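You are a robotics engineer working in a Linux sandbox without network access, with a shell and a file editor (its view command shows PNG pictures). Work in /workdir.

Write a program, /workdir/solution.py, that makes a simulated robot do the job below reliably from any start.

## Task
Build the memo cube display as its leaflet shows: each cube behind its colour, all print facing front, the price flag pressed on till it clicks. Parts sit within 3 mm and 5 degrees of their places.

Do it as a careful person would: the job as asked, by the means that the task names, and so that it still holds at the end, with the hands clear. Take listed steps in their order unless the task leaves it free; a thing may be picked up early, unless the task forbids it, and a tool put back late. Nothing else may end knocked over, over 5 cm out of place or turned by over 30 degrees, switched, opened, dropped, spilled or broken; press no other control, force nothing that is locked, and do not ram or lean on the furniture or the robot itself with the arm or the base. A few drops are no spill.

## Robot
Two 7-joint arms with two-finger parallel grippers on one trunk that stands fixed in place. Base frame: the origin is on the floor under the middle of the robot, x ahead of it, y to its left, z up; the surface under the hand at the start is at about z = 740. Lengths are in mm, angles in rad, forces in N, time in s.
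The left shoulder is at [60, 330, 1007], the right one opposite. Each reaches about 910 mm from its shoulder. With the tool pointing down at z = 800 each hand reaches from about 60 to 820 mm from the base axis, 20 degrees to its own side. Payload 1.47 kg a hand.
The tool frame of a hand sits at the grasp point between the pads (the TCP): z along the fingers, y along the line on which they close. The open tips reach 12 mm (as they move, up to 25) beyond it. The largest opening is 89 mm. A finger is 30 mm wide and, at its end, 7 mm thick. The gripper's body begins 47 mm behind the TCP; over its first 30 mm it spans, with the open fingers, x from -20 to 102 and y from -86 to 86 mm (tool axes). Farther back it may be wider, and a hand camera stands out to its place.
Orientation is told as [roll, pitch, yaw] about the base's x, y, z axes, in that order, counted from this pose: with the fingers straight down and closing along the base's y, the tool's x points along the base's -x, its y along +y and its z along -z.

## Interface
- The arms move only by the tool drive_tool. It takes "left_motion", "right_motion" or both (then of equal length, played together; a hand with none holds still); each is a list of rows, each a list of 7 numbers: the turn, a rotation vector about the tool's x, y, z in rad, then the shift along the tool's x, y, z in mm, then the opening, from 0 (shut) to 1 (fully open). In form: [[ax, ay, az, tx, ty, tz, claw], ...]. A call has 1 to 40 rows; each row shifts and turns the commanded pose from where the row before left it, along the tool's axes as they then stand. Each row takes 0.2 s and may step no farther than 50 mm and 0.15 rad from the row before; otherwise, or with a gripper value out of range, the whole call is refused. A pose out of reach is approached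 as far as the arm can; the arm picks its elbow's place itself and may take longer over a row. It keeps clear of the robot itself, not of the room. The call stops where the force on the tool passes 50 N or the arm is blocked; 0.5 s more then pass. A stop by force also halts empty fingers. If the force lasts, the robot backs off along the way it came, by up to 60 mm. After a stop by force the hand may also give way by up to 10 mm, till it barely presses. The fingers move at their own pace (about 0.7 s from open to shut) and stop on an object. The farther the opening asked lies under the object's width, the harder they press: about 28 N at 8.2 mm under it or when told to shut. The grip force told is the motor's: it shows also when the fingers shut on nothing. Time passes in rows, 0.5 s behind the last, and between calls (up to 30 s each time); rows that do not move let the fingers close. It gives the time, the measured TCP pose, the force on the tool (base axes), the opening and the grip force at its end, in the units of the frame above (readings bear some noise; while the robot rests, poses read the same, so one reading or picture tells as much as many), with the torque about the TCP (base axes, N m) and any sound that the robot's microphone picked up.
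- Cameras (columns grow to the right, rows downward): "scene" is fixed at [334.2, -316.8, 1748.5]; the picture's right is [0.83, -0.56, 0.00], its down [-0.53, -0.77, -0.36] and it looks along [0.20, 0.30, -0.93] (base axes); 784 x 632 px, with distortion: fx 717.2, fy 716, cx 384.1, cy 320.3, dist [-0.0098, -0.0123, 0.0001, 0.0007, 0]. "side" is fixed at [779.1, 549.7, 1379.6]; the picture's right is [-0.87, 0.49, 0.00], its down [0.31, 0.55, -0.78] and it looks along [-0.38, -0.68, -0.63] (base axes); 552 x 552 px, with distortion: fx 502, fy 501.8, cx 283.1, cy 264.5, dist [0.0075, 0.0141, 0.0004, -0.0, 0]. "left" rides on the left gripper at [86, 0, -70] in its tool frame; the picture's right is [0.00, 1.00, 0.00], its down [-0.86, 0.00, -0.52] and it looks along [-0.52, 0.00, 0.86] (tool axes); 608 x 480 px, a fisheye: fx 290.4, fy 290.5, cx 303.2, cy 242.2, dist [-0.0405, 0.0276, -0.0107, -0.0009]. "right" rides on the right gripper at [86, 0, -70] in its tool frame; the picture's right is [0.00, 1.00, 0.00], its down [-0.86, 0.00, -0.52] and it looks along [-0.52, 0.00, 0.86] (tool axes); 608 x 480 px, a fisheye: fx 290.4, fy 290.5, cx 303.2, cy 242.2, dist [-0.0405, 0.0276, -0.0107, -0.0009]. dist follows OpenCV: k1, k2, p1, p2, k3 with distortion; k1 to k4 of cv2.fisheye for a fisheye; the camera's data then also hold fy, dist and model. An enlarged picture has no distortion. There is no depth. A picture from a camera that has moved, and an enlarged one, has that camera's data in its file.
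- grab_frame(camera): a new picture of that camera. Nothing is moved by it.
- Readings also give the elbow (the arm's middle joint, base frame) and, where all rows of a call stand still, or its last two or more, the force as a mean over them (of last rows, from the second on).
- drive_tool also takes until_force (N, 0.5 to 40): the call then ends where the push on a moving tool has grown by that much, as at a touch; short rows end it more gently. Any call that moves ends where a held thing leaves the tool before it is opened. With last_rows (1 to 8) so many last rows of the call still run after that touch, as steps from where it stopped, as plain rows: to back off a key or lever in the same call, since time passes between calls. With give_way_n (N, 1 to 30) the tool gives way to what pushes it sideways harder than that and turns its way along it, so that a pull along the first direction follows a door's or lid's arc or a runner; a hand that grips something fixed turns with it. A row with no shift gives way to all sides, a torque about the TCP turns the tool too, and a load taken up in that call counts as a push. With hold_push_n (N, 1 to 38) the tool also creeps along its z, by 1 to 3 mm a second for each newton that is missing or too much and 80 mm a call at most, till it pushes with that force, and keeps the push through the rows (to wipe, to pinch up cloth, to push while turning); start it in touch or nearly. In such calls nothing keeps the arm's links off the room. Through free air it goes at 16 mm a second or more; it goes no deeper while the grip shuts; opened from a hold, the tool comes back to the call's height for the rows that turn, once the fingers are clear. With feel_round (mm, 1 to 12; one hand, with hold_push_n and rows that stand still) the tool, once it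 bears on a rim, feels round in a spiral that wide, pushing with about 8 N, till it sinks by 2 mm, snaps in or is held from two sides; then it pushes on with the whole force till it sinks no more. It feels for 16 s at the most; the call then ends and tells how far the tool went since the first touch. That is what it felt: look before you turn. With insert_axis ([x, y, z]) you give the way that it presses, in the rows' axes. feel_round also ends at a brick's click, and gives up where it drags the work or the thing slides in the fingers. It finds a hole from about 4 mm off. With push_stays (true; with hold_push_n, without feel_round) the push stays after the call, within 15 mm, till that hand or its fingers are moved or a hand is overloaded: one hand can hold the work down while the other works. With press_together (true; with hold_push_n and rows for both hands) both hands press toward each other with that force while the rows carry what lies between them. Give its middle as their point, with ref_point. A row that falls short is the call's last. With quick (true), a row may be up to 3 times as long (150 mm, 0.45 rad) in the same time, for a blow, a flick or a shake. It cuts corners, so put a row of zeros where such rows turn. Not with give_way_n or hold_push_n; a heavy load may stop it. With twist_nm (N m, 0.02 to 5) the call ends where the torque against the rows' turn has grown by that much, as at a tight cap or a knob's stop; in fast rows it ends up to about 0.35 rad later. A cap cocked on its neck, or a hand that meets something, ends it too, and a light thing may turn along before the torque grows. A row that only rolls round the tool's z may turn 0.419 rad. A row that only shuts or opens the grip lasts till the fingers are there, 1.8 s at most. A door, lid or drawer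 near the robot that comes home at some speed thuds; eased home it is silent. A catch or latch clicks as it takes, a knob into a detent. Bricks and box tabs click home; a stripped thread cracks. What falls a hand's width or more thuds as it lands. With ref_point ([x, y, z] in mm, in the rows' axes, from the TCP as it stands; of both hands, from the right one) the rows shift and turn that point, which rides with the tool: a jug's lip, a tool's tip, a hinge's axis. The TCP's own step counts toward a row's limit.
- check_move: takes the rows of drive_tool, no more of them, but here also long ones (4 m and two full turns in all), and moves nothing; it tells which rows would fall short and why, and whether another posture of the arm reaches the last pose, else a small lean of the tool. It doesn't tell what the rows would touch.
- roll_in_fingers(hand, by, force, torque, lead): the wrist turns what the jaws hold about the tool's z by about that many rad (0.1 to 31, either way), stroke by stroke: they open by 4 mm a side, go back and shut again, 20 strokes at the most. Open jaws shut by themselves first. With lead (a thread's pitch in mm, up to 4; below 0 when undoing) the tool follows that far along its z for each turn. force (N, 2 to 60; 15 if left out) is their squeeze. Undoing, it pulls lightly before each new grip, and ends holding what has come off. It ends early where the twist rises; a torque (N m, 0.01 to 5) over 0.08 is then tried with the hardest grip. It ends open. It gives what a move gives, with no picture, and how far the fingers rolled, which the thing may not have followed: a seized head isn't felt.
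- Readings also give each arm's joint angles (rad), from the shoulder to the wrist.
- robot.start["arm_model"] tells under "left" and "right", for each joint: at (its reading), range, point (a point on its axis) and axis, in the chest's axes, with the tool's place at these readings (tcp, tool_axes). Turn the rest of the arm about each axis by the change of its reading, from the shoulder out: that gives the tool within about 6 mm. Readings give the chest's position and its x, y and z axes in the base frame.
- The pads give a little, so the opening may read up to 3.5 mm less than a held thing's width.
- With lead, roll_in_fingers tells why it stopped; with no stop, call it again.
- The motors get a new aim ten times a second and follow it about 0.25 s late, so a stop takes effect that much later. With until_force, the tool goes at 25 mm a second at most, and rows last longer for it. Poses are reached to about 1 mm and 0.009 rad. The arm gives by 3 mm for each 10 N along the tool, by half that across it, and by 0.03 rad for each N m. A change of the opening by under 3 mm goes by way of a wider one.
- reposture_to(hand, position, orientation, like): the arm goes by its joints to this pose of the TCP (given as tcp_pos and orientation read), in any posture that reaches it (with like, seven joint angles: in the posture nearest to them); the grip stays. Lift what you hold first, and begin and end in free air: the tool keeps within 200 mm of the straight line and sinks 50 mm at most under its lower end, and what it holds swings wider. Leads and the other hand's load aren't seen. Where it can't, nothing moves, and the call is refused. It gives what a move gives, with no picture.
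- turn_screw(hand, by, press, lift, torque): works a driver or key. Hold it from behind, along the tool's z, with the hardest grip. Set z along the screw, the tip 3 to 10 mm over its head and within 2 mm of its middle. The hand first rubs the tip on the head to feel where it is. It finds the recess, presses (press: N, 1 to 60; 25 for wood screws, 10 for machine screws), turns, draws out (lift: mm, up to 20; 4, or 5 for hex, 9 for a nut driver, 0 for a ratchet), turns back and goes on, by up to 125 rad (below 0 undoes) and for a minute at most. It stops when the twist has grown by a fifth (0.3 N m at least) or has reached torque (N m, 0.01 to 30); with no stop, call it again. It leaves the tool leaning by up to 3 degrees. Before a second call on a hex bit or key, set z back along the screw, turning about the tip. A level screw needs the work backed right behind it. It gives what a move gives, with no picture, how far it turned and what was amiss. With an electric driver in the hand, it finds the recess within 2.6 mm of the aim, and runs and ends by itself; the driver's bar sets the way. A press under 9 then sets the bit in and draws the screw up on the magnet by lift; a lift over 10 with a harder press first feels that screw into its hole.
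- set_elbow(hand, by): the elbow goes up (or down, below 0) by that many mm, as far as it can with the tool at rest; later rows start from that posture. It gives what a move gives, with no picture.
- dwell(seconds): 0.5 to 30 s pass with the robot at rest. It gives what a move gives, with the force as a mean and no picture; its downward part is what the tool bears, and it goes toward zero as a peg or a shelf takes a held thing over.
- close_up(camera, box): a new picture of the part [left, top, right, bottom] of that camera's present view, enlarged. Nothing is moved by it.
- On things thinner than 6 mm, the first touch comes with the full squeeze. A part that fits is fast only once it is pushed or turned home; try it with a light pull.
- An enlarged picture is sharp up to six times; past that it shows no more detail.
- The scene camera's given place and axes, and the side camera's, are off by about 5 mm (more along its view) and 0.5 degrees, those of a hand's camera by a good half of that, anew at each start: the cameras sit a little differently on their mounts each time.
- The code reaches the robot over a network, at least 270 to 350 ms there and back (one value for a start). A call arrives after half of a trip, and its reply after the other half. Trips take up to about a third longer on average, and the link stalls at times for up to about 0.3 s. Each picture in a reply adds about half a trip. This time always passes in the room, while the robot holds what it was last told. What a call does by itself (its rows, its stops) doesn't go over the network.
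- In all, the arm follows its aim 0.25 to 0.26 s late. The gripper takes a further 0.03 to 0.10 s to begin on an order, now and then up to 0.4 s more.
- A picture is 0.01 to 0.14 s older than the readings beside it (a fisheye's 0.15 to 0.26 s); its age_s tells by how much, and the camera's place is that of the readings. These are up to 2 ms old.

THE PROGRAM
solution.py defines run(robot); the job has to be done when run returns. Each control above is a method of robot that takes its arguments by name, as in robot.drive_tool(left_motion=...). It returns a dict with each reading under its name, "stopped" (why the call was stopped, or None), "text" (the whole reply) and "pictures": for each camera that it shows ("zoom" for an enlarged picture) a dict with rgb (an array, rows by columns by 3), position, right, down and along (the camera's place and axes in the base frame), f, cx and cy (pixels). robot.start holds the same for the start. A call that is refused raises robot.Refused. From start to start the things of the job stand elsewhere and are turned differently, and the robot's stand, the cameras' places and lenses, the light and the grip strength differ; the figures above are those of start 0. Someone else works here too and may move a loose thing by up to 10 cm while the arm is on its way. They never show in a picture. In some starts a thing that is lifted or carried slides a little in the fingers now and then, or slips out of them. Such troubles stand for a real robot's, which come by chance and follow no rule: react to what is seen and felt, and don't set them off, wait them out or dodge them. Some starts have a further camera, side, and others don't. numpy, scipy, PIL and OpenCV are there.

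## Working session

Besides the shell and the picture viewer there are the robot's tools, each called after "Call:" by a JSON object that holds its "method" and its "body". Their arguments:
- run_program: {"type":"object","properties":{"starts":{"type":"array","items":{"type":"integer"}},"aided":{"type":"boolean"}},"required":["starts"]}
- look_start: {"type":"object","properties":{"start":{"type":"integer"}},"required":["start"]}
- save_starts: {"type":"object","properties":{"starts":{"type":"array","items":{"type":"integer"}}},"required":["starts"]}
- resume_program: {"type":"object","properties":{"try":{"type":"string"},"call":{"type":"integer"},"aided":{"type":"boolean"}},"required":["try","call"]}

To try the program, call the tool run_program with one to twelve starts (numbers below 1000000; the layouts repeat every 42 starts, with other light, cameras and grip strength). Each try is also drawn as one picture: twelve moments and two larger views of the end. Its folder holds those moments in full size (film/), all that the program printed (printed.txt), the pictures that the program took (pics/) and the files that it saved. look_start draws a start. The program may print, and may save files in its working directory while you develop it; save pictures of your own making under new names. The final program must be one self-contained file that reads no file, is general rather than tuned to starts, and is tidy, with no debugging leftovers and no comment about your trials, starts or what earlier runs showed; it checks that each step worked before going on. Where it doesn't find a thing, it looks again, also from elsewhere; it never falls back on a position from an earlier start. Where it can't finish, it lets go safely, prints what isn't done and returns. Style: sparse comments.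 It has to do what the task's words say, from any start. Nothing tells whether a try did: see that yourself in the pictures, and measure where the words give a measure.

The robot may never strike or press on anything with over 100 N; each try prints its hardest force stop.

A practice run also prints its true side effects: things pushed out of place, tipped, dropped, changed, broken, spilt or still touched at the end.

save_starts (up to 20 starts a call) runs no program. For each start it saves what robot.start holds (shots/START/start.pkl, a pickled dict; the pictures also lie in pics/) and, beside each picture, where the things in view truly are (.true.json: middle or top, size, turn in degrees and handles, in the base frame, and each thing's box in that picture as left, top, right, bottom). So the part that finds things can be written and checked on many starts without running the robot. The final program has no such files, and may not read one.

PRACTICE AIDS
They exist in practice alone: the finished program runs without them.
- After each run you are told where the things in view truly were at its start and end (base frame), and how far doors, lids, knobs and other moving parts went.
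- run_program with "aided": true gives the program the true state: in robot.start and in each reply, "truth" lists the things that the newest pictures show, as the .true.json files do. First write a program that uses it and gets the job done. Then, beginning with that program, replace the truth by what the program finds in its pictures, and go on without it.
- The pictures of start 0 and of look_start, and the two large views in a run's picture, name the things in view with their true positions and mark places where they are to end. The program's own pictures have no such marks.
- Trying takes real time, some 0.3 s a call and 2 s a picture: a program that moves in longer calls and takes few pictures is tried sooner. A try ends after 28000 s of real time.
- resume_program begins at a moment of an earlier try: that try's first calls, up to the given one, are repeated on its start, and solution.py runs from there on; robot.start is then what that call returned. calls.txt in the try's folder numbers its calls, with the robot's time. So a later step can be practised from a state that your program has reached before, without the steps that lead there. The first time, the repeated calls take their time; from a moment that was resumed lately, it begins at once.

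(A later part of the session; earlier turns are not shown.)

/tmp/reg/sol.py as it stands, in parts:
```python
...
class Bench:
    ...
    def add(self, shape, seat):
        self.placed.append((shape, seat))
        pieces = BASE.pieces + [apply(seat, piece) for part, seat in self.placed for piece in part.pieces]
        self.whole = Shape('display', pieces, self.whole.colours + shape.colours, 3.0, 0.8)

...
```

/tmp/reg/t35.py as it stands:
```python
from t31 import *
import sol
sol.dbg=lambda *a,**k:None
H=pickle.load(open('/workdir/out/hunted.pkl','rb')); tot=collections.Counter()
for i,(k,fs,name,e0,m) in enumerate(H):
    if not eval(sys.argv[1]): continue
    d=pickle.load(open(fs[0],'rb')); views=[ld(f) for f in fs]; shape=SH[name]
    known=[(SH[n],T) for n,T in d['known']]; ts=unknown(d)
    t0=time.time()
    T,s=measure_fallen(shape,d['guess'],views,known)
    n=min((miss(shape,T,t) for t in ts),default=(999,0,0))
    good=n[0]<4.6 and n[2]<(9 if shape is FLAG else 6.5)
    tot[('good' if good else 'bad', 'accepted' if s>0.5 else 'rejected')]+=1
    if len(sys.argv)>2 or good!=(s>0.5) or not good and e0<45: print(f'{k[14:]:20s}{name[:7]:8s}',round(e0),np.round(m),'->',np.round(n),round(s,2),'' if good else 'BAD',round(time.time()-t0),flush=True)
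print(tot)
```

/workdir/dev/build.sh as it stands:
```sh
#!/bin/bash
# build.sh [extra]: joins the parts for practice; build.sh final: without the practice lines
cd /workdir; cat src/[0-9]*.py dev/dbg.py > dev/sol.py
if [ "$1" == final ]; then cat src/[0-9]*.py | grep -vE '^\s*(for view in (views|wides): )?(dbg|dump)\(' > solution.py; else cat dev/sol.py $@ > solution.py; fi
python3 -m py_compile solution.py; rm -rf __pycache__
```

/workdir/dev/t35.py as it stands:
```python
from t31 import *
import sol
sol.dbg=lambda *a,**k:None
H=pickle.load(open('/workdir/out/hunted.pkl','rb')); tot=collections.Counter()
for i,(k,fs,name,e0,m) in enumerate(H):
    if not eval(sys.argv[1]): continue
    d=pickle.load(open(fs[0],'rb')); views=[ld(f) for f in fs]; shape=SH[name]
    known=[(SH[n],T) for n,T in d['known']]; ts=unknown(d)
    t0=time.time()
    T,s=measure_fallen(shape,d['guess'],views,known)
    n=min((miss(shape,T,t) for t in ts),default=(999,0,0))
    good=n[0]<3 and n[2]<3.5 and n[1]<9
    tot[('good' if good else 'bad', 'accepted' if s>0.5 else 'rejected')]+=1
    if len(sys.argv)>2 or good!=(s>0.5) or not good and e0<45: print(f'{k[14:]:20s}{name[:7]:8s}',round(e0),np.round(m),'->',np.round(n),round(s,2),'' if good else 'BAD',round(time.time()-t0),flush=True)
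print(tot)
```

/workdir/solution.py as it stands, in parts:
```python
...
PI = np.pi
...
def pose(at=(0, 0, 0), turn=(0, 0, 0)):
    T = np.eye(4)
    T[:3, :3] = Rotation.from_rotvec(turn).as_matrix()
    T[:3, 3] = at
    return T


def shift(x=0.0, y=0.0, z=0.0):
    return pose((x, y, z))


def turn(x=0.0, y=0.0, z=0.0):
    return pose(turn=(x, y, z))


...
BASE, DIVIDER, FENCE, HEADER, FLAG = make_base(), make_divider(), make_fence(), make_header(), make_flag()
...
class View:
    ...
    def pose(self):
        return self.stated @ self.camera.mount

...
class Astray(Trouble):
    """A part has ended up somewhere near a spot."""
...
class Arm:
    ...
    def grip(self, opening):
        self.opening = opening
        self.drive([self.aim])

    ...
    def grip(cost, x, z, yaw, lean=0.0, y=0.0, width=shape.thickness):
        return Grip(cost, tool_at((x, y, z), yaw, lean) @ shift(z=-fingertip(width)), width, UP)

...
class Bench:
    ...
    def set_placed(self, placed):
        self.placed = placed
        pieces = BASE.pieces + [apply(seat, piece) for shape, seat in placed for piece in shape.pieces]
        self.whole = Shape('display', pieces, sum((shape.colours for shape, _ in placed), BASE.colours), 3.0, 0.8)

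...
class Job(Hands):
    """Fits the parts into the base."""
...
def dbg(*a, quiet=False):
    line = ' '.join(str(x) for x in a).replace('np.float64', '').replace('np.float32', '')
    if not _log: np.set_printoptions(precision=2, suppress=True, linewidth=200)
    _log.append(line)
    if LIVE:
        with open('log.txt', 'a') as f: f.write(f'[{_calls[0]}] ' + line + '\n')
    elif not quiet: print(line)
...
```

```bash
cat /tmp/reg/b?.txt; pgrep -f t35.py; cd /workdir; diff -rq src src_old10; grep -n "Unseated\|def audit\|by_rim" src/*.py
```

```text
022_start0/v595     divider  272 [271.  60.  49.] -> [272.  67.  42.] 0.72 BAD 15
Counter({('good', 'accepted'): 181, ('bad', 'rejected'): 25, ('bad', 'accepted'): 1})
021_start27/v820    flag     2 [1. 1. 8.] -> [1. 1. 8.] 0.48  5
021_start28/v234    fence    4 [5. 9. 3.] -> [5. 7. 1.] 0.74 BAD 1
035_start192/v650   fence    330 [389.  86.  26.] -> [390.  86.  27.] 0.51 BAD 8
035_start192/v766   fence    374 [372.  81.  39.] -> [288.  86.  24.] 0.5 BAD 8
035_start194/v263   divider  52 [52. 10. 40.] -> [9. 5. 4.] 0.55 BAD 9
Counter({('good', 'accepted'): 179, ('bad', 'rejected'): 23, ('bad', 'accepted'): 4, ('good', 'rejected'): 1})
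Files src/20_view.py and src_old10/20_view.py differ
Files src/30_find.py and src_old10/30_find.py differ
Files src/40_rig.py and src_old10/40_rig.py differ
Files src/50_ways.py and src_old10/50_ways.py differ
Files src/60_bench.py and src_old10/60_bench.py differ
Files src/70_job.py and src_old10/70_job.py differ
src/40_rig.py:17:class Unseated(Exception):
src/50_ways.py:74:    by_rim = [grip(15 + abs(y), 0, 33, yaw, 0, y, 48) for yaw in (PI / 2, -PI / 2) for y in (0, -6, 6, -11, 11)]
src/50_ways.py:76:            for yaw in (0, PI) for lean in (0, -0.15, 0.15, -0.3, 0.3, -0.45, 0.45)] + by_rim * (shape is FLAG)
src/60_bench.py:51:    def audit(self, views, held):
src/60_bench.py:61:                raise Unseated(f'the {shape.name} has left its seat')
src/70_job.py:532:            except Unseated as trouble:
```

```bash
cd /workdir && cat > dev/drop3a.py <<'E'


CHANCE = {'divider': 0.45, 'fence': 0.25, 'cube': 0.06, 'header': 0.15, 'flag': 0.0}
E
cat > dev/drop3b.py <<'E'


# ---- development only: the flag is let go before the header; a part is skipped; a divider is put in reversed
_rng = np.random.default_rng()
_carry2 = Job.carry
_once = set()
def _flag(self, arm, goal):
    if arm.load is FLAG and 'flag' not in _once:
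        _once.add('flag')
        _carry2(self, arm, goal @ shift(_rng.uniform(-100, 10), _rng.uniform(-30, -12), -20) @ turn(z=_rng.uniform(-0.15, 0.15)))
        arm.load = None
        arm.grip(arm.span + 12)
        dbg('DROPPED flag', arm.pose[:3, 3].round())
        raise Astray('the flag was let go', arm.pose[:3, 3])
    return _carry2(self, arm, goal)
Job.carry = _flag
_mode = _rng.choice(['skip', 'reverse', 'none'], p=[0.35, 0.35, 0.3])
_when = int(_rng.choice([1, 2, 4, 5]) if _mode == 'skip' else _rng.integers(0, 3))
_step = Job.step
def _skipping(self, shape, seat):
    if _mode == 'skip' and len(self.placed) == _when and 'skip' not in _once:
        _once.add('skip')
        dbg('SKIPPED', shape.name)
        return self.set_placed([*self.placed, (shape, seat)])
    return _step(self, shape, seat)
Job.step = _skipping
_carry_in, _confirm = Job.carry_in, Job.confirm_facing
def _reversing(self, arm, seat):
    if _mode == 'reverse' and len(self.placed) == _when and 'reverse' not in _once:
        _once.add('reverse')
        dbg('REVERSED')
        arm.held = arm.held @ turn(z=PI)
        self.confirm_facing = lambda *a: None
        try:
            return _carry_in(self, arm, seat)
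        finally:
            del self.confirm_facing
    return _carry_in(self, arm, seat)
Job.carry_in = _reversing
E
dev/build.sh dev/drop3a.py dev/drop2.py dev/drop3b.py; tail -3 solution.py; df -h /workdir | tail -1
```

```text
            del self.confirm_facing
    return _carry_in(self, arm, seat)
Job.carry_in = _reversing
/dev/vda        252G   34G   48G  42% /
```

Call:
{"method": "run_program", "body": {"starts": [149,150,151,152,153,154,155,156,157,158,192,194], "aided": true}}

```text
start 149: the program ran to its end; ended at 1916 s after 860 calls; force stops 0; side effects: none; picture: runs/036_start149/film.png
truly, at the start (base frame, mm): display base middle [500.0, -40.0, 757.0], turned -85.0 degrees; divider middle [660.0, 4.0, 762.0], turned -77.0 degrees; divider middle [669.0, -35.0, 762.0], turned -77.0 degrees; divider middle [678.0, -74.0, 762.0], turned -77.0 degrees; front fence middle [710.0, -280.0, 758.0], turned 166.0 degrees; header board middle [699.0, -324.0, 808.0], turned 166.0 degrees; memo cube middle [702.0, 251.0, 765.0], turned -63.0 degrees; memo cube middle [643.0, 145.0, 765.0], turned 80.0 degrees; memo cube middle [492.0, 227.0, 765.0], turned 82.0 degrees; memo cube middle [446.0, 151.0, 765.0], turned -10.0 degrees; price flag middle [662.0, -195.0, 772.0], turned 56.0 degrees; marker cap middle [505.0, 320.0, 756.0], turned -90.0 degrees; nib holder middle [575.0, 320.0, 766.0], turned -90.0 degrees; marker cap middle [505.0, 380.0, 756.0], turned -90.0 degrees; ink cartridge middle [665.0, 335.0, 803.0], turned -90.0 degrees; nib holder middle [575.0, 380.0, 766.0], turned -90.0 degrees
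truly, at the end (base frame, mm): display base middle [500.0, -40.0, 757.0], turned -85.0 degrees; divider middle [484.0, 15.0, 764.0], turned -85.0 degrees; divider middle [489.0, -41.0, 764.0], turned -85.0 degrees; divider middle [494.0, -96.0, 764.0], turned -85.0 degrees; front fence middle [462.0, -43.0, 763.0], turned -85.0 degrees; header board middle [542.0, -37.0, 813.0], turned -85.0 degrees; memo cube middle [482.0, 43.0, 776.0], turned -86.0 degrees; memo cube middle [488.0, -13.0, 776.0], turned -85.0 degrees; memo cube middle [493.0, -69.0, 776.0], turned -85.0 degrees; memo cube middle [497.0, -124.0, 776.0], turned -85.0 degrees; price flag middle [548.0, -101.0, 898.0], turned -85.0 degrees; marker cap middle [505.0, 440.0, 756.0], turned -90.0 degrees; marker cap middle [505.0, 380.0, 756.0], turned -90.0 degrees; marker block middle [540.0, 600.0, 757.0], turned -90.0 degrees; nib holder middle [575.0, 440.0, 766.0], turned -90.0 degrees; marker cap middle [505.0, 320.0, 756.0], turned -90.0 degrees
the divider was let go
the right hand met something
the divider was let go
the divider was let go
the fence rests on a wall
the header was let go
the right hand met something
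the flag was let go
calls 860 cpu 144 {'drive_tool': (549, 1342), 'set_elbow': (37, 52), 'grab_frame': (89, 206), 'close_up': (185, 356)}

start 150: the program ran to its end; ended at 1686 s after 698 calls; force stops 0; side effects: none; picture: runs/036_start150/film.png
truly, at the start (base frame, mm): display base middle [452.0, -37.0, 757.0], turned -32.0 degrees; divider middle [713.0, -15.0, 762.0], turned -87.0 degrees; divider middle [715.0, -55.0, 762.0], turned -87.0 degrees; divider middle [717.0, -94.0, 762.0], turned -87.0 degrees; front fence middle [676.0, -301.0, 758.0], turned 147.0 degrees; header board middle [651.0, -339.0, 808.0], turned 147.0 degrees; memo cube middle [721.0, 153.0, 765.0], turned -124.0 degrees; memo cube middle [674.0, 67.0, 765.0], turned 89.0 degrees; memo cube middle [641.0, 257.0, 765.0], turned -3.0 degrees; memo cube middle [431.0, 141.0, 765.0], turned -75.0 degrees; price flag middle [459.0, -202.0, 772.0], turned -121.0 degrees; marker cap middle [505.0, 320.0, 756.0], turned -90.0 degrees; nib holder middle [575.0, 320.0, 766.0], turned -90.0 degrees; marker cap middle [505.0, 380.0, 756.0], turned -90.0 degrees; ink cartridge middle [665.0, 335.0, 803.0], turned -90.0 degrees; nib holder middle [575.0, 380.0, 766.0], turned -90.0 degrees
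truly, at the end (base frame, mm): display base middle [453.0, -36.0, 757.0], turned -31.0 degrees; divider middle [713.0, -13.0, 762.0], turned -88.0 degrees; divider middle [447.0, -46.0, 764.0], turned -31.0 degrees; divider middle [400.0, -17.0, 764.0], turned -31.0 degrees; front fence middle [698.0, -320.0, 759.0], turned 140.0 degrees; header board middle [623.0, -287.0, 808.0], turned 143.0 degrees; memo cube middle [721.0, 153.0, 765.0], turned -124.0 degrees; memo cube middle [674.0, 67.0, 765.0], turned 89.0 degrees; memo cube middle [641.0, 257.0, 765.0], turned -3.0 degrees; memo cube middle [431.0, 141.0, 765.0], turned -75.0 degrees; price flag middle [459.0, -202.0, 772.0], turned -121.0 degrees; marker cap middle [505.0, 440.0, 756.0], turned -90.0 degrees; marker cap middle [505.0, 380.0, 756.0], turned -90.0 degrees; marker block middle [540.0, 600.0, 757.0], turned -90.0 degrees; nib holder middle [575.0, 440.0, 766.0], turned -90.0 degrees; marker cap middle [505.0, 320.0, 756.0], turned -90.0 degrees
the divider was let go
the divider slipped out of the fingers
the right hand met something
the right hand met something
the right hand met something
the right hand met something
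the right hand met something
the divider did not go in
the divider did not go in
the divider does not sit right
the divider faces the wrong way
the divider did not go in
the divider did not go in
the divider did not go in
the divider is put back
Not finished: the divider is not in place. Not fitted: yellow cube, blue cube, green cube, pink cube, header, flag, fence, divider.
calls 698 cpu 295 {'drive_tool': (459, 1176), 'set_elbow': (21, 25), 'grab_frame': (60, 163), 'close_up': (157, 314), 'reposture_to': (1, 3)}

start 151: the program ran to its end; ended at 1695 s after 733 calls; force stops 0; side effects: none; picture: runs/036_start151/film.png
truly, at the start (base frame, mm): display base middle [456.0, 1.0, 757.0], turned 132.0 degrees; divider middle [710.0, 39.0, 762.0], turned -119.0 degrees; divider middle [691.0, 4.0, 762.0], turned -119.0 degrees; divider middle [672.0, -32.0, 762.0], turned -119.0 degrees; front fence middle [729.0, -263.0, 758.0], turned -164.0 degrees; header board middle [742.0, -307.0, 808.0], turned -164.0 degrees; memo cube middle [743.0, 303.0, 765.0], turned -124.0 degrees; memo cube middle [710.0, 142.0, 765.0], turned -71.0 degrees; memo cube middle [657.0, 302.0, 765.0], turned -108.0 degrees; memo cube middle [526.0, 179.0, 765.0], turned 56.0 degrees; price flag middle [709.0, -148.0, 772.0], turned -92.0 degrees; marker cap middle [555.0, 490.0, 756.0], turned -90.0 degrees; marker block middle [590.0, 650.0, 757.0], turned -90.0 degrees; marker cap middle [555.0, 430.0, 756.0], turned -90.0 degrees; nib holder middle [625.0, 490.0, 766.0], turned -90.0 degrees; marker cap middle [555.0, 370.0, 756.0], turned -90.0 degrees
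truly, at the end (base frame, mm): display base middle [381.0, -79.0, 757.0], turned 93.0 degrees; divider middle [395.0, -135.0, 764.0], turned 93.0 degrees; divider middle [392.0, -79.0, 764.0], turned 93.0 degrees; divider middle [389.0, -24.0, 764.0], turned 93.0 degrees; front fence middle [418.0, -77.0, 763.0], turned 93.0 degrees; header board middle [337.0, -82.0, 813.0], turned 93.0 degrees; memo cube middle [743.0, 303.0, 765.0], turned -124.0 degrees; memo cube middle [392.0, -107.0, 776.0], turned 93.0 degrees; memo cube middle [389.0, -52.0, 776.0], turned 93.0 degrees; memo cube middle [386.0, 3.0, 776.0], turned 93.0 degrees; price flag middle [346.0, -94.0, 810.0], turned 92.0 degrees; marker cap middle [555.0, 490.0, 756.0], turned -90.0 degrees; marker cap middle [555.0, 430.0, 756.0], turned -90.0 degrees; marker cap middle [555.0, 370.0, 756.0], turned -90.0 degrees
the fence was let go
the flag was let go
the right hand met something
the right hand met something
the flag was not found
Not finished: the flag is not in place. Not fitted: flag.
calls 733 cpu 216 {'drive_tool': (418, 1134), 'set_elbow': (42, 64), 'grab_frame': (124, 268), 'close_up': (148, 322), 'reposture_to': (1, 3)}

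start 152: the program ran to its end; ended at 1358 s after 682 calls; force stops 0; side effects: none; picture: runs/036_start152/film.png
truly, at the start (base frame, mm): display base middle [508.0, -50.0, 757.0], turned 176.0 degrees; divider middle [694.0, 3.0, 762.0], turned -77.0 degrees; divider middle [702.0, -36.0, 762.0], turned -77.0 degrees; divider middle [711.0, -75.0, 762.0], turned -77.0 degrees; front fence middle [663.0, -387.0, 758.0], turned -155.0 degrees; header board middle [682.0, -428.0, 808.0], turned -155.0 degrees; memo cube middle [692.0, 212.0, 765.0], turned -111.0 degrees; memo cube middle [644.0, 78.0, 765.0], turned -72.0 degrees; memo cube middle [498.0, 166.0, 765.0], turned -104.0 degrees; memo cube middle [488.0, 70.0, 765.0], turned -106.0 degrees; price flag middle [540.0, -251.0, 772.0], turned 133.0 degrees; marker cap middle [555.0, 270.0, 756.0], turned -90.0 degrees; marker cap middle [555.0, 330.0, 756.0], turned -90.0 degrees; nib holder middle [625.0, 270.0, 766.0], turned -90.0 degrees
truly, at the end (base frame, mm): display base middle [508.0, -50.0, 757.0], turned 176.0 degrees; divider middle [565.0, -42.0, 764.0], turned 176.0 degrees; divider middle [509.0, -39.0, 764.0], turned 176.0 degrees; divider middle [453.0, -34.0, 764.0], turned 176.0 degrees; front fence middle [511.0, -12.0, 763.0], turned 176.0 degrees; header board middle [505.0, -93.0, 813.0], turned 176.0 degrees; memo cube middle [592.0, -47.0, 776.0], turned 176.0 degrees; memo cube middle [537.0, -43.0, 776.0], turned 176.0 degrees; memo cube middle [482.0, -38.0, 776.0], turned 176.0 degrees; memo cube middle [425.0, -35.0, 776.0], turned 176.0 degrees; price flag middle [440.0, -89.0, 898.0], turned 176.0 degrees; marker cap middle [555.0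, 390.0, 756.0], turned -90.0 degrees; marker block middle [590.0, 550.0, 757.0], turned -90.0 degrees
the divider was let go
the right hand met something
the fence has moved
the fence was let go
the divider has left its seat
the divider was let go
the header was let go
the flag was let go
calls 682 cpu 108 {'drive_tool': (430, 931), 'set_elbow': (22, 29), 'grab_frame': (71, 196), 'close_up': (159, 324)}

start 153: the program ran to its end; ended at 715 s after 309 calls; force stops 0; side effects: none; picture: runs/036_start153/film.png
truly, at the start (base frame, mm): display base middle [443.0, -13.0, 757.0], turned 165.0 degrees; divider middle [644.0, -43.0, 762.0], turned -85.0 degrees; divider middle [647.0, -83.0, 762.0], turned -85.0 degrees; divider middle [650.0, -123.0, 762.0], turned -85.0 degrees; front fence middle [542.0, -339.0, 758.0], turned -158.0 degrees; header board middle [560.0, -381.0, 808.0], turned -158.0 degrees; memo cube middle [678.0, 258.0, 765.0], turned -32.0 degrees; memo cube middle [623.0, 123.0, 765.0], turned -31.0 degrees; memo cube middle [381.0, 178.0, 765.0], turned -125.0 degrees; memo cube middle [482.0, 146.0, 765.0], turned -103.0 degrees; price flag middle [443.0, -149.0, 772.0], turned -67.0 degrees; board holder middle [551.0, -361.0, 749.0], turned -158.0 degrees; divider holder middle [647.0, -83.0, 748.0], turned -85.0 degrees; marker cap middle [505.0, 320.0, 756.0], turned -90.0 degrees; nib holder middle [575.0, 320.0, 766.0], turned -90.0 degrees; marker cap middle [505.0, 380.0, 756.0], turned -90.0 degrees
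truly, at the end (base frame, mm): display base middle [470.0, -6.0, 757.0], turned 162.0 degrees; divider middle [533.0, 97.0, 741.0], turned 145.0 degrees; divider middle [555.0, 63.0, 744.0], turned 127.0 degrees; divider middle [650.0, -120.0, 762.0], turned -85.0 degrees; front fence middle [542.0, -339.0, 758.0], turned -158.0 degrees; header board middle [560.0, -381.0, 808.0], turned -158.0 degrees; memo cube middle [678.0, 258.0, 765.0], turned -32.0 degrees; memo cube middle [623.0, 123.0, 765.0], turned -31.0 degrees; memo cube middle [381.0, 178.0, 765.0], turned -125.0 degrees; memo cube middle [481.0, 147.0, 765.0], turned -103.0 degrees; price flag middle [443.0, -149.0, 772.0], turned -67.0 degrees; marker cap middle [505.0, 440.0, 756.0], turned -90.0 degrees; marker cap middle [505.0, 380.0, 756.0], turned -90.0 degrees; marker block middle [540.0, 600.0, 757.0], turned -90.0 degrees; nib holder middle [575.0, 440.0, 766.0], turned -90.0 degrees; marker cap middle [505.0, 320.0, 756.0], turned -90.0 degrees
the divider was let go
the left hand met something
the divider is not in the fingers
the divider is not in the fingers
the divider is not in the fingers
the left hand met something
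the left hand met something
Not finished: the divider is not in place. Not fitted: yellow cube, blue cube, green cube, pink cube, header, flag, fence, divider, divider.
calls 309 cpu 80 {'drive_tool': (181, 552), 'set_elbow': (17, 28), 'grab_frame': (40, 111), 'close_up': (71, 169)}

start 154: the program ran to its end; ended at 2046 s after 870 calls; force stops 0; side effects: none; picture: runs/036_start154/film.png
truly, at the start (base frame, mm): display base middle [478.0, -38.0, 757.0], turned 102.0 degrees; divider middle [677.0, 9.0, 762.0], turned -101.0 degrees; divider middle [669.0, -30.0, 762.0], turned -101.0 degrees; divider middle [661.0, -69.0, 762.0], turned -101.0 degrees; front fence middle [681.0, -205.0, 758.0], turned 141.0 degrees; header board middle [653.0, -241.0, 808.0], turned 141.0 degrees; memo cube middle [712.0, 197.0, 765.0], turned 28.0 degrees; memo cube middle [670.0, 97.0, 765.0], turned -72.0 degrees; memo cube middle [604.0, 238.0, 765.0], turned -57.0 degrees; memo cube middle [439.0, 150.0, 765.0], turned -72.0 degrees; price flag middle [524.0, -207.0, 772.0], turned -75.0 degrees; board holder middle [666.0, -224.0, 749.0], turned 141.0 degrees; marker cap middle [505.0, 320.0, 756.0], turned -90.0 degrees; nib holder middle [575.0, 320.0, 766.0], turned -90.0 degrees; marker cap middle [505.0, 380.0, 756.0], turned -90.0 degrees; divider holder middle [668.0, -30.0, 748.0], turned -101.0 degrees
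truly, at the end (base frame, mm): display base middle [478.0, -38.0, 757.0], turned 102.0 degrees; divider middle [501.0, -90.0, 764.0], turned 102.0 degrees; divider middle [489.0, -36.0, 764.0], turned 101.0 degrees; divider middle [478.0, 19.0, 764.0], turned 102.0 degrees; front fence middle [515.0, -31.0, 763.0], turned 102.0 degrees; header board middle [438.0, -46.0, 813.0], turned 102.0 degrees; memo cube middle [504.0, -118.0, 776.0], turned 102.0 degrees; memo cube middle [493.0, -64.0, 776.0], turned 102.0 degrees; memo cube middle [482.0, -10.0, 776.0], turned 101.0 degrees; memo cube middle [471.0, 46.0, 776.0], turned 102.0 degrees; price flag middle [457.0, -66.0, 807.0], turned 101.0 degrees; marker cap middle [505.0, 440.0, 756.0], turned -90.0 degrees; marker cap middle [505.0, 380.0, 756.0], turned -90.0 degrees; marker block middle [540.0, 600.0, 757.0], turned -90.0 degrees; nib holder middle [575.0, 440.0, 766.0], turned -90.0 degrees; marker cap middle [505.0, 320.0, 756.0], turned -90.0 degrees
the divider does not sit right
the divider was let go
the divider was let go
the divider has moved
the fence was let go
the fence slipped out of the fingers
the blue cube was let go
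the flag was let go
the flag has moved
the flag was not found
Not finished: the flag is not in place. Not fitted: flag.
calls 870 cpu 214 {'drive_tool': (525, 1301), 'set_elbow': (44, 65), 'grab_frame': (125, 266), 'close_up': (174, 336), 'reposture_to': (2, 8)}

start 155: the program ran to its end; ended at 1768 s after 734 calls; force stops 0; side effects: none; picture: runs/036_start155/film.png
truly, at the start (base frame, mm): display base middle [608.0, 5.0, 757.0], turned -89.0 degrees; divider middle [746.0, -39.0, 762.0], turned -103.0 degrees; divider middle [737.0, -78.0, 762.0], turned -103.0 degrees; divider middle [728.0, -117.0, 762.0], turned -103.0 degrees; front fence middle [616.0, -285.0, 758.0], turned -168.0 degrees; header board middle [626.0, -330.0, 808.0], turned -168.0 degrees; memo cube middle [734.0, 231.0, 765.0], turned -99.0 degrees; memo cube middle [720.0, 151.0, 765.0], turned -100.0 degrees; memo cube middle [630.0, 295.0, 765.0], turned -16.0 degrees; memo cube middle [478.0, 131.0, 765.0], turned -68.0 degrees; price flag middle [497.0, -144.0, 772.0], turned -69.0 degrees; board holder middle [621.0, -309.0, 749.0], turned -168.0 degrees; marker cap middle [555.0, 370.0, 756.0], turned -90.0 degrees; nib holder middle [625.0, 370.0, 766.0], turned -90.0 degrees; marker cap middle [555.0, 430.0, 756.0], turned -90.0 degrees; divider holder middle [737.0, -78.0, 748.0], turned -103.0 degrees
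truly, at the end (base frame, mm): display base middle [609.0, 5.0, 757.0], turned -89.0 degrees; divider middle [596.0, 61.0, 764.0], turned -89.0 degrees; divider middle [597.0, 5.0, 764.0], turned -89.0 degrees; divider middle [598.0, -50.0, 764.0], turned -89.0 degrees; front fence middle [571.0, 5.0, 763.0], turned -89.0 degrees; header board middle [652.0, 6.0, 813.0], turned -89.0 degrees; memo cube middle [597.0, 89.0, 776.0], turned -89.0 degrees; memo cube middle [599.0, 33.0, 776.0], turned -89.0 degrees; memo cube middle [599.0, -23.0, 776.0], turned -88.0 degrees; memo cube middle [601.0, -78.0, 776.0], turned -89.0 degrees; price flag middle [644.0, 15.0, 810.0], turned -89.0 degrees; marker cap middle [555.0, 490.0, 756.0], turned -90.0 degrees; marker cap middle [555.0, 430.0, 756.0], turned -90.0 degrees; marker cap middle [555.0, 370.0, 756.0], turned -90.0 degrees
the divider was let go
the right hand met something
the flag was let go
the right hand met something
the right hand met something
the right hand met something
the right hand met something
the right hand met something
the right hand met something
Not finished: the flag is not in place. Not fitted: flag.
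calls 734 cpu 196 {'drive_tool': (438, 1181), 'set_elbow': (35, 47), 'grab_frame': (87, 209), 'close_up': (173, 351), 'reposture_to': (1, 2)}

start 156: the program ran to its end; ended at 2340 s after 982 calls; force stops 0; side effects: none; picture: runs/036_start156/film.png
truly, at the start (base frame, mm): display base middle [528.0, -72.0, 757.0], turned -168.0 degrees; divider middle [711.0, -36.0, 762.0], turned -82.0 degrees; divider middle [716.0, -76.0, 762.0], turned -82.0 degrees; divider middle [722.0, -116.0, 762.0], turned -82.0 degrees; front fence middle [564.0, -301.0, 758.0], turned 158.0 degrees; header board middle [547.0, -343.0, 808.0], turned 158.0 degrees; memo cube middle [726.0, 215.0, 765.0], turned 72.0 degrees; memo cube middle [675.0, 58.0, 765.0], turned -95.0 degrees; memo cube middle [448.0, 152.0, 765.0], turned -54.0 degrees; memo cube middle [608.0, 139.0, 765.0], turned -91.0 degrees; price flag middle [641.0, -226.0, 772.0], turned -2.0 degrees; board holder middle [555.0, -323.0, 749.0], turned 158.0 degrees; marker cap middle [555.0, 320.0, 756.0], turned -90.0 degrees
truly, at the end (base frame, mm): display base middle [533.0, -92.0, 757.0], turned -162.0 degrees; divider middle [477.0, -98.0, 764.0], turned -162.0 degrees; divider middle [582.0, -64.0, 764.0], turned -162.0 degrees; divider middle [529.0, -80.0, 764.0], turned -162.0 degrees; front fence middle [521.0, -56.0, 763.0], turned -162.0 degrees; header board middle [546.0, -130.0, 813.0], turned -162.0 degrees; memo cube middle [609.0, -56.0, 776.0], turned -162.0 degrees; memo cube middle [556.0, -73.0, 776.0], turned -162.0 degrees; memo cube middle [503.0, -90.0, 776.0], turned -162.0 degrees; memo cube middle [450.0, -107.0, 776.0], turned -162.0 degrees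; price flag middle [533.0, -121.0, 797.0], turned -157.0 degrees; marker cap middle [555.0, 440.0, 756.0], turned -90.0 degrees; marker cap middle [555.0, 380.0, 756.0], turned -90.0 degrees; marker block middle [590.0, 600.0, 757.0], turned -90.0 degrees
the divider was let go
the left hand met something
the pink cube slipped out of the fingers
the yellow cube has left its seat
the flag was let go
the right hand met something
the right hand met something
the right hand met something
the right hand met something
the right hand met something
the right hand met something
Not finished: the flag is not in place. Not fitted: flag.
calls 982 cpu 347 {'drive_tool': (540, 1468), 'set_elbow': (42, 55), 'grab_frame': (146, 293), 'close_up': (254, 457)}

start 157: the program ran to its end; ended at 1776 s after 823 calls; force stops 1, the hardest at 69 N; side effects: none; picture: runs/036_start157/film.png
truly, at the start (base frame, mm): display base middle [439.0, -34.0, 757.0], turned 11.0 degrees; divider middle [648.0, 23.0, 762.0], turned -72.0 degrees; divider middle [660.0, -15.0, 762.0], turned -72.0 degrees; divider middle [673.0, -53.0, 762.0], turned -72.0 degrees; front fence middle [783.0, -252.0, 758.0], turned 171.0 degrees; header board middle [776.0, -297.0, 808.0], turned 171.0 degrees; memo cube middle [712.0, 239.0, 765.0], turned -65.0 degrees; memo cube middle [695.0, 110.0, 765.0], turned -71.0 degrees; memo cube middle [472.0, 130.0, 765.0], turned -106.0 degrees; memo cube middle [564.0, 117.0, 765.0], turned 8.0 degrees; price flag middle [615.0, -256.0, 772.0], turned 140.0 degrees; marker cap middle [555.0, 320.0, 756.0], turned -90.0 degrees; marker cap middle [555.0, 380.0, 756.0], turned -90.0 degrees
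truly, at the end (base frame, mm): display base middle [448.0, 1.0, 757.0], turned 14.0 degrees; divider middle [504.0, 3.0, 764.0], turned 14.0 degrees; divider middle [397.0, -24.0, 764.0], turned 14.0 degrees; divider middle [451.0, -11.0, 764.0], turned 14.0 degrees; front fence middle [457.0, -36.0, 763.0], turned 14.0 degrees; header board middle [437.0, 43.0, 813.0], turned 14.0 degrees; memo cube middle [370.0, -30.0, 776.0], turned 14.0 degrees; memo cube middle [424.0, -16.0, 776.0], turned 14.0 degrees; memo cube middle [477.0, -3.0, 776.0], turned 14.0 degrees; memo cube middle [530.0, 11.0, 776.0], turned 14.0 degrees; price flag middle [515.0, 31.0, 805.0], turned 14.0 degrees; marker cap middle [555.0, 440.0, 756.0], turned -90.0 degrees; marker cap middle [555.0, 380.0, 756.0], turned -90.0 degrees; marker block middle [590.0, 600.0, 757.0], turned -90.0 degrees
the divider was let go
the divider is not in the fingers
the divider has left its seat
the fence was let go
the header was let go
the base is not where it was
the flag was let go
the flag has moved
the left hand did not get to [502.  53. 876.]
the left hand met something
the left hand did not get to [489.  52. 875.]
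the left hand did not get to [503.  48. 882.]
the left hand did not get to [493.  53. 875.]
Not finished: the flag is not in place. Not fitted: flag.
calls 823 cpu 157 {'drive_tool': (518, 1236), 'set_elbow': (44, 58), 'grab_frame': (89, 203), 'close_up': (171, 354), 'reposture_to': (1, 4)}

start 158: the program ran to its end; ended at 1071 s after 566 calls; force stops 0; side effects: none; picture: runs/036_start158/film.png
truly, at the start (base frame, mm): display base middle [410.0, -41.0, 757.0], turned -165.0 degrees; divider middle [640.0, 68.0, 762.0], turned -116.0 degrees; divider middle [623.0, 31.0, 762.0], turned -116.0 degrees; divider middle [606.0, -5.0, 762.0], turned -116.0 degrees; front fence middle [576.0, -323.0, 758.0], turned -180.0 degrees; header board middle [576.0, -369.0, 808.0], turned -180.0 degrees; memo cube middle [611.0, 260.0, 765.0], turned -98.0 degrees; memo cube middle [696.0, 167.0, 765.0], turned -19.0 degrees; memo cube middle [381.0, 117.0, 765.0], turned -49.0 degrees; memo cube middle [542.0, 170.0, 765.0], turned -30.0 degrees; price flag middle [575.0, -181.0, 772.0], turned -69.0 degrees; marker cap middle [505.0, 320.0, 756.0], turned -90.0 degrees; divider holder middle [622.0, 32.0, 748.0], turned -116.0 degrees; nib holder middle [575.0, 320.0, 766.0], turned -90.0 degrees; ink cartridge middle [665.0, 335.0, 803.0], turned -90.0 degrees; marker cap middle [505.0, 380.0, 756.0], turned -90.0 degrees
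truly, at the end (base frame, mm): display base middle [410.0, -39.0, 757.0], turned -165.0 degrees; divider middle [460.0, -13.0, 764.0], turned -165.0 degrees; divider middle [353.0, -42.0, 764.0], turned -165.0 degrees; divider middle [407.0, -28.0, 764.0], turned -165.0 degrees; front fence middle [400.0, -2.0, 763.0], turned -165.0 degrees; header board middle [422.0, -80.0, 813.0], turned -165.0 degrees; memo cube middle [487.0, -7.0, 776.0], turned -165.0 degrees; memo cube middle [434.0, -22.0, 776.0], turned -164.0 degrees; memo cube middle [380.0, -37.0, 776.0], turned -165.0 degrees; memo cube middle [327.0, -51.0, 776.0], turned -164.0 degrees; price flag middle [359.0, -97.0, 898.0], turned -165.0 degrees; marker cap middle [505.0, 440.0, 756.0], turned -90.0 degrees; marker cap middle [505.0, 380.0, 756.0], turned -90.0 degrees; marker block middle [540.0, 600.0, 757.0], turned -90.0 degrees; nib holder middle [575.0, 440.0, 766.0], turned -90.0 degrees; marker cap middle [505.0, 320.0, 756.0], turned -90.0 degrees
the divider has left its seat
the divider was let go
the blue cube has moved
the flag was let go
calls 566 cpu 65 {'drive_tool': (348, 766), 'grab_frame': (56, 138), 'close_up': (135, 291), 'set_elbow': (26, 34), 'reposture_to': (1, 6)}

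start 192: the program ran to its end; ended at 1700 s after 825 calls; force stops 0; side effects: none; picture: runs/036_start192/film.png
truly, at the start (base frame, mm): display base middle [452.0, -37.0, 757.0], turned -32.0 degrees; divider middle [713.0, -15.0, 762.0], turned -87.0 degrees; divider middle [715.0, -55.0, 762.0], turned -87.0 degrees; divider middle [717.0, -94.0, 762.0], turned -87.0 degrees; front fence middle [676.0, -301.0, 758.0], turned 147.0 degrees; header board middle [651.0, -339.0, 808.0], turned 147.0 degrees; memo cube middle [721.0, 153.0, 765.0], turned -124.0 degrees; memo cube middle [674.0, 67.0, 765.0], turned 89.0 degrees; memo cube middle [641.0, 257.0, 765.0], turned -3.0 degrees; memo cube middle [431.0, 141.0, 765.0], turned -75.0 degrees; price flag middle [459.0, -202.0, 772.0], turned -121.0 degrees; marker cap middle [505.0, 320.0, 756.0], turned -90.0 degrees; nib holder middle [575.0, 320.0, 766.0], turned -90.0 degrees; marker cap middle [505.0, 380.0, 756.0], turned -90.0 degrees; ink cartridge middle [665.0, 335.0, 803.0], turned -90.0 degrees; nib holder middle [575.0, 380.0, 766.0], turned -90.0 degrees
truly, at the end (base frame, mm): display base middle [455.0, -38.0, 757.0], turned -32.0 degrees; divider middle [401.0, -18.0, 764.0], turned -31.0 degrees; divider middle [449.0, -48.0, 764.0], turned -31.0 degrees; divider middle [496.0, -77.0, 764.0], turned -32.0 degrees; front fence middle [435.0, -70.0, 763.0], turned -32.0 degrees; header board middle [477.0, -2.0, 813.0], turned -32.0 degrees; memo cube middle [379.0, -2.0, 776.0], turned -32.0 degrees; memo cube middle [426.0, -31.0, 776.0], turned -32.0 degrees; memo cube middle [474.0, -62.0, 776.0], turned -32.0 degrees; memo cube middle [521.0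, -90.0, 776.0], turned -32.0 degrees; price flag middle [532.0, -36.0, 898.0], turned -32.0 degrees; marker cap middle [505.0, 440.0, 756.0], turned -90.0 degrees; marker cap middle [505.0, 380.0, 756.0], turned -90.0 degrees; marker block middle [540.0, 600.0, 757.0], turned -90.0 degrees; nib holder middle [575.0, 440.0, 766.0], turned -90.0 degrees; marker cap middle [505.0, 320.0, 756.0], turned -90.0 degrees
the divider does not sit right
the divider was let go
the fence was let go
the flag was let go
the flag has moved
calls 825 cpu 139 {'drive_tool': (497, 1160), 'set_elbow': (38, 49), 'grab_frame': (118, 251), 'close_up': (172, 348)}

start 194: the program ran to its end; ended at 2078 s after 905 calls; force stops 0; side effects: none; picture: runs/036_start194/film.png
truly, at the start (base frame, mm): display base middle [508.0, -50.0, 757.0], turned 176.0 degrees; divider middle [694.0, 3.0, 762.0], turned -77.0 degrees; divider middle [702.0, -36.0, 762.0], turned -77.0 degrees; divider middle [711.0, -75.0, 762.0], turned -77.0 degrees; front fence middle [663.0, -387.0, 758.0], turned -155.0 degrees; header board middle [682.0, -428.0, 808.0], turned -155.0 degrees; memo cube middle [692.0, 212.0, 765.0], turned -111.0 degrees; memo cube middle [644.0, 78.0, 765.0], turned -72.0 degrees; memo cube middle [498.0, 166.0, 765.0], turned -104.0 degrees; memo cube middle [488.0, 70.0, 765.0], turned -106.0 degrees; price flag middle [540.0, -251.0, 772.0], turned 133.0 degrees; marker cap middle [555.0, 270.0, 756.0], turned -90.0 degrees; nib holder middle [625.0, 270.0, 766.0], turned -90.0 degrees; marker cap middle [555.0, 330.0, 756.0], turned -90.0 degrees; nib holder middle [625.0, 330.0, 766.0], turned -90.0 degrees; ink cartridge middle [715.0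, 285.0, 803.0], turned -90.0 degrees
truly, at the end (base frame, mm): display base middle [484.0, -119.0, 757.0], turned -159.0 degrees; divider middle [480.0, -107.0, 764.0], turned -159.0 degrees; divider middle [428.0, -128.0, 764.0], turned -159.0 degrees; divider middle [532.0, -87.0, 764.0], turned -159.0 degrees; front fence middle [471.0, -83.0, 763.0], turned -159.0 degrees; header board middle [500.0, -159.0, 813.0], turned -159.0 degrees; memo cube middle [558.0, -79.0, 776.0], turned -159.0 degrees; memo cube middle [507.0, -99.0, 776.0], turned -159.0 degrees; memo cube middle [456.0, -119.0, 776.0], turned -159.0 degrees; memo cube middle [403.0, -139.0, 776.0], turned -159.0 degrees; price flag middle [418.0, -176.0, 798.0], turned 127.0 degrees; marker cap middle [555.0, 390.0, 756.0], turned -90.0 degrees; marker block middle [590.0, 550.0, 757.0], turned -90.0 degrees
the divider was let go
the divider was let go
the divider faces the wrong way
the fence was let go
the fence slipped out of the fingers
the pink cube was let go
the flag was let go
the right hand met something
the right hand met something
the right hand met something
the right hand met something
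the right hand met something
the right hand met something
Not finished: the flag is not in place. Not fitted: flag.
calls 905 cpu 220 {'drive_tool': (560, 1389), 'set_elbow': (43, 63), 'grab_frame': (101, 243), 'close_up': (200, 391), 'reposture_to': (1, 5)}
```

```bash
cd /workdir; for s in 151 154 155; do echo "#### $s"; grep -v '  at \|settle\|peck\|survey\|unwound\|elbow\|neighbour\|patches\|audit\|flips\|facing' runs/036_start$s/log.txt | awk '/DROPPED flag/{f=1} f' | awk '!(/options/ && last==$1){print} {if(/options/)last=$1}' | cut -c1-170 | head -34; done
```

```text
#### 151
[420] DROPPED flag [419.  -0. 934.]
[420] TROUBLE the flag was let go
[424] ==== flag 834
[430] hunt flag err [11.8, -5.7, -27.9] -164 tilt 16 32.0
[436] hunted 0.37 err [-8.5, -8.9, -10.9] -2 tilt 16 59.0
[436] hunt flag err [12.3, 3.2, -4.9] 3 tilt 16 20.0
[442] hunted 0.88 err [-0.3, -0.2, 0.1] -0 tilt 16 16.0
[443] options [((184.1), 'r', [-7.0, 0.0, 49.0], (2.4)), ((188.7), 'r', [-11.0, 0.0, 50.0], (2.4)), ((193.7), 'l', [-7.0, 0.0, 49.0], (2.4))]
[443] way out ((4.76941056410109), array([-84.85, -84.85,   0.  ]))
[443] drag 211.7 [428. -31. 862.]
[445] TROUBLE the right hand met something
[448] ==== flag 908
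[455] hunt flag err [9.5, 1.2, -25.2] -178 tilt 16 169.0
[461] hunted 0.38 err [13.7, 2.0, 19.4] 2 tilt 16 2.0
[467] hunt flag err [11.6, -4.4, -25.0] -169 tilt 16 32.0
[473] hunted 0.27 err [24.9, -4.7, -5.4] -21 tilt 16 44.0
[473] hunt flag err [22.1, -3.0, -3.8] 170 tilt 16 42.0
[479] hunted 0.32 err [17.3, 6.9, -4.5] -179 tilt 16 25.0
[479] hunt flag err [5.4, -7.4, -41.7] -4 tilt 16 162.0
[485] hunted 0.31 err [-7.3, -10.6, -14.1] 0 tilt 16 67.0
[530] hunt flag err [18.1, 1.5, -6.2] 174 tilt 16 44.0
[536] hunted 0.83 err [-0.2, -0.7, -0.9] -1 tilt 16 16.0
[537] options [((200.5), 'r', [-11.0, 0.0, 50.0], (2.4)), ((206.9), 'r', [-7.0, 0.0, 49.0], (2.4)), ((210.4), 'l', [-11.0, 0.0, 50.0], (2.4))]
[537] way out ((4.268543398211108), array([-84.85, -84.85,   0.  ]))
[537] drag 214.9 [429. -31. 861.]
[539] TROUBLE the right hand met something
[542] ==== flag 1162
[550] hunt flag err [13.3, -4.5, -29.0] -168 tilt 16 20.0
[556] hunted 0.32 err [17.9, 9.0, 0.3] -178 tilt 16 25.0
[556] hunt flag err [19.9, -6.1, -6.0] 179 tilt 16 40.0
[562] hunted 0.36 err [-8.3, -9.7, -13.1] -2 tilt 16 64.0
[562] hunt flag err [1.1, 6.6, -41.8] 3 tilt 16 158.0
[568] hunted 0.32 err [-7.9, -8.7, -13.1] -3 tilt 16 69.0
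[574] hunt flag err [10.2, 0.8, -24.2] -177 tilt 16 171.0
#### 154
[675] DROPPED flag [463. -67. 930.]
[675] TROUBLE the flag was let go
[678] ==== flag 1494
[685] hunt flag err [3.7, 6.3, -8.3] -168 tilt 16 15.0
[691] hunted 0.94 err [0.0, 0.1, 1.3] -0 tilt 16 16.0
[692] options [((144.6), 'r', [-11.0, 0.0, 50.0], (2.4)), ((146.1), 'l', [-11.0, 0.0, 50.0], (2.4)), ((151.2), 'r', [11.0, 0.0, 50.0], (2.4))]
[692] way out ((7.454388208848215), array([-110.87,  -45.92,    0.  ]))
[692] drag 194.1 [445. -84. 882.]
[696] dragged [ 334. -128.  826.] [ 0.3  0.4 -0.4] 
[703] hunt flag err [-2.9, 0.5, -12.9] -1 tilt 0 18.0
[709] hunted 0.35 err [4.2, 4.0, -3.0] -162 tilt 0 17.0
[709] hunt flag err [3.6, -9.5, -30.5] 180 tilt 0 14.0
[715] hunted 0.45 err [-2.2, 0.3, 9.7] -1 tilt 0 10.0
[715] hunt flag err [0.9, -3.0, -36.0] 8 tilt 0 157.0
[721] hunted 0.63 err [1.3, -1.8, 3.9] 0 tilt 0 9.0
[722] options [((291.9), 'r', [-7.0, 0.0, 49.0], (2.4)), ((292.1), 'r', [-11.0, 0.0, 50.0], (2.4)), ((292.9), 'l', [-7.0, 0.0, 49.0], (2.4))]
[725] relay [345. -90. 740.]
[728] check 0.38 [-3.34 -2.69 -0.39] [-0.03 -0.   -0.29]
[728] TROUBLE the flag has moved
[731] ==== flag 1656
[859] hunt flag err [214.2, 455.3, -14.4] -44 tilt 0 135.0
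[865] hunted 0.23 err [199.4, 433.8, -8.6] 121 tilt 0 171.0
[865] TROUBLE the flag was not found
#### 155
[467] DROPPED flag [630.   9. 928.]
[467] TROUBLE the flag was let go
[470] ==== flag 925
[477] hunt flag err [-12.0, -9.5, -6.8] -7 tilt 14 159.0
[483] hunted 0.75 err [0.2, -0.3, 4.1] 0 tilt 14 14.0
[484] options [((167.3), 'r', [7.0, 0.0, 49.0], (2.4)), ((168.3), 'r', [11.0, 0.0, 50.0], (2.4)), ((168.8), 'r', [7.0, -0.0, 49.0], (2.4))]
[484] way out ((13.100783838501568), array([60.1, 60.1,  0. ]))
[484] drag 221.4 [650.  10. 869.]
[486] TROUBLE the right hand met something
[489] ==== flag 987
[496] hunt flag err [-5.6, -8.6, -24.1] 4 tilt 15 33.0
[504] hunted 0.37 err [-3.9, -0.6, 2.8] 8 tilt 15 24.0
[504] hunt flag err [-10.0, -6.4, -4.5] 16 tilt 15 16.0
[510] hunted 0.35 err [-4.2, -0.6, 2.5] 9 tilt 15 23.0
[510] hunt flag err [-0.3, -12.1, -25.7] 18 tilt 15 13.0
[516] hunted 0.32 err [24.1, -1.3, -28.5] -179 tilt 15 108.0
[522] hunt flag err [-12.4, -8.3, -5.7] -8 tilt 15 159.0
[528] hunted 0.43 err [0.3, 0.9, 10.0] 3 tilt 15 11.0
[579] hunt flag err [-13.3, -2.3, -0.5] 175 tilt 15 37.0
[585] hunted 0.35 err [12.7, -2.5, -14.6] -179 tilt 15 72.0
[591] hunt flag err [-5.2, -8.5, -30.7] 0 tilt 15 15.0
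[597] hunted 0.91 err [0.7, -0.7, -0.1] 0 tilt 15 15.0
[598] options [((163.7), 'r', [11.0, 0.0, 50.0], (2.4)), ((163.9), 'r', [7.0, 0.0, 49.0], (2.4)), ((200.9), 'r', [7.0, -0.0, 49.0], (2.4))]
[598] way out ((13.365698185450686), array([60.1, 60.1,  0. ]))
[598] drag 203.0 [652.   8. 864.]
[600] TROUBLE the right hand met something
[603] ==== flag 1335
[609] hunt flag err [-4.0, 3.0, -28.2] 175 tilt 15 19.0
[617] hunted 0.27 err [-3.0, -0.4, 0.5] 10 tilt 15 28.0
[617] hunt flag err [-4.6, -11.5, -25.1] -2 tilt 15 18.0
[623] hunted 0.35 err [-4.3, -0.7, 3.2] 10 tilt 15 23.0
[623] hunt flag err [-11.7, -6.7, -1.1] 15 tilt 15 17.0
[629] hunted 0.33 err [-4.2, -0.8, 2.5] 9 tilt 15 24.0
[637] hunt flag err [-6.1, -8.0, -26.1] -3 tilt 15 27.0
```

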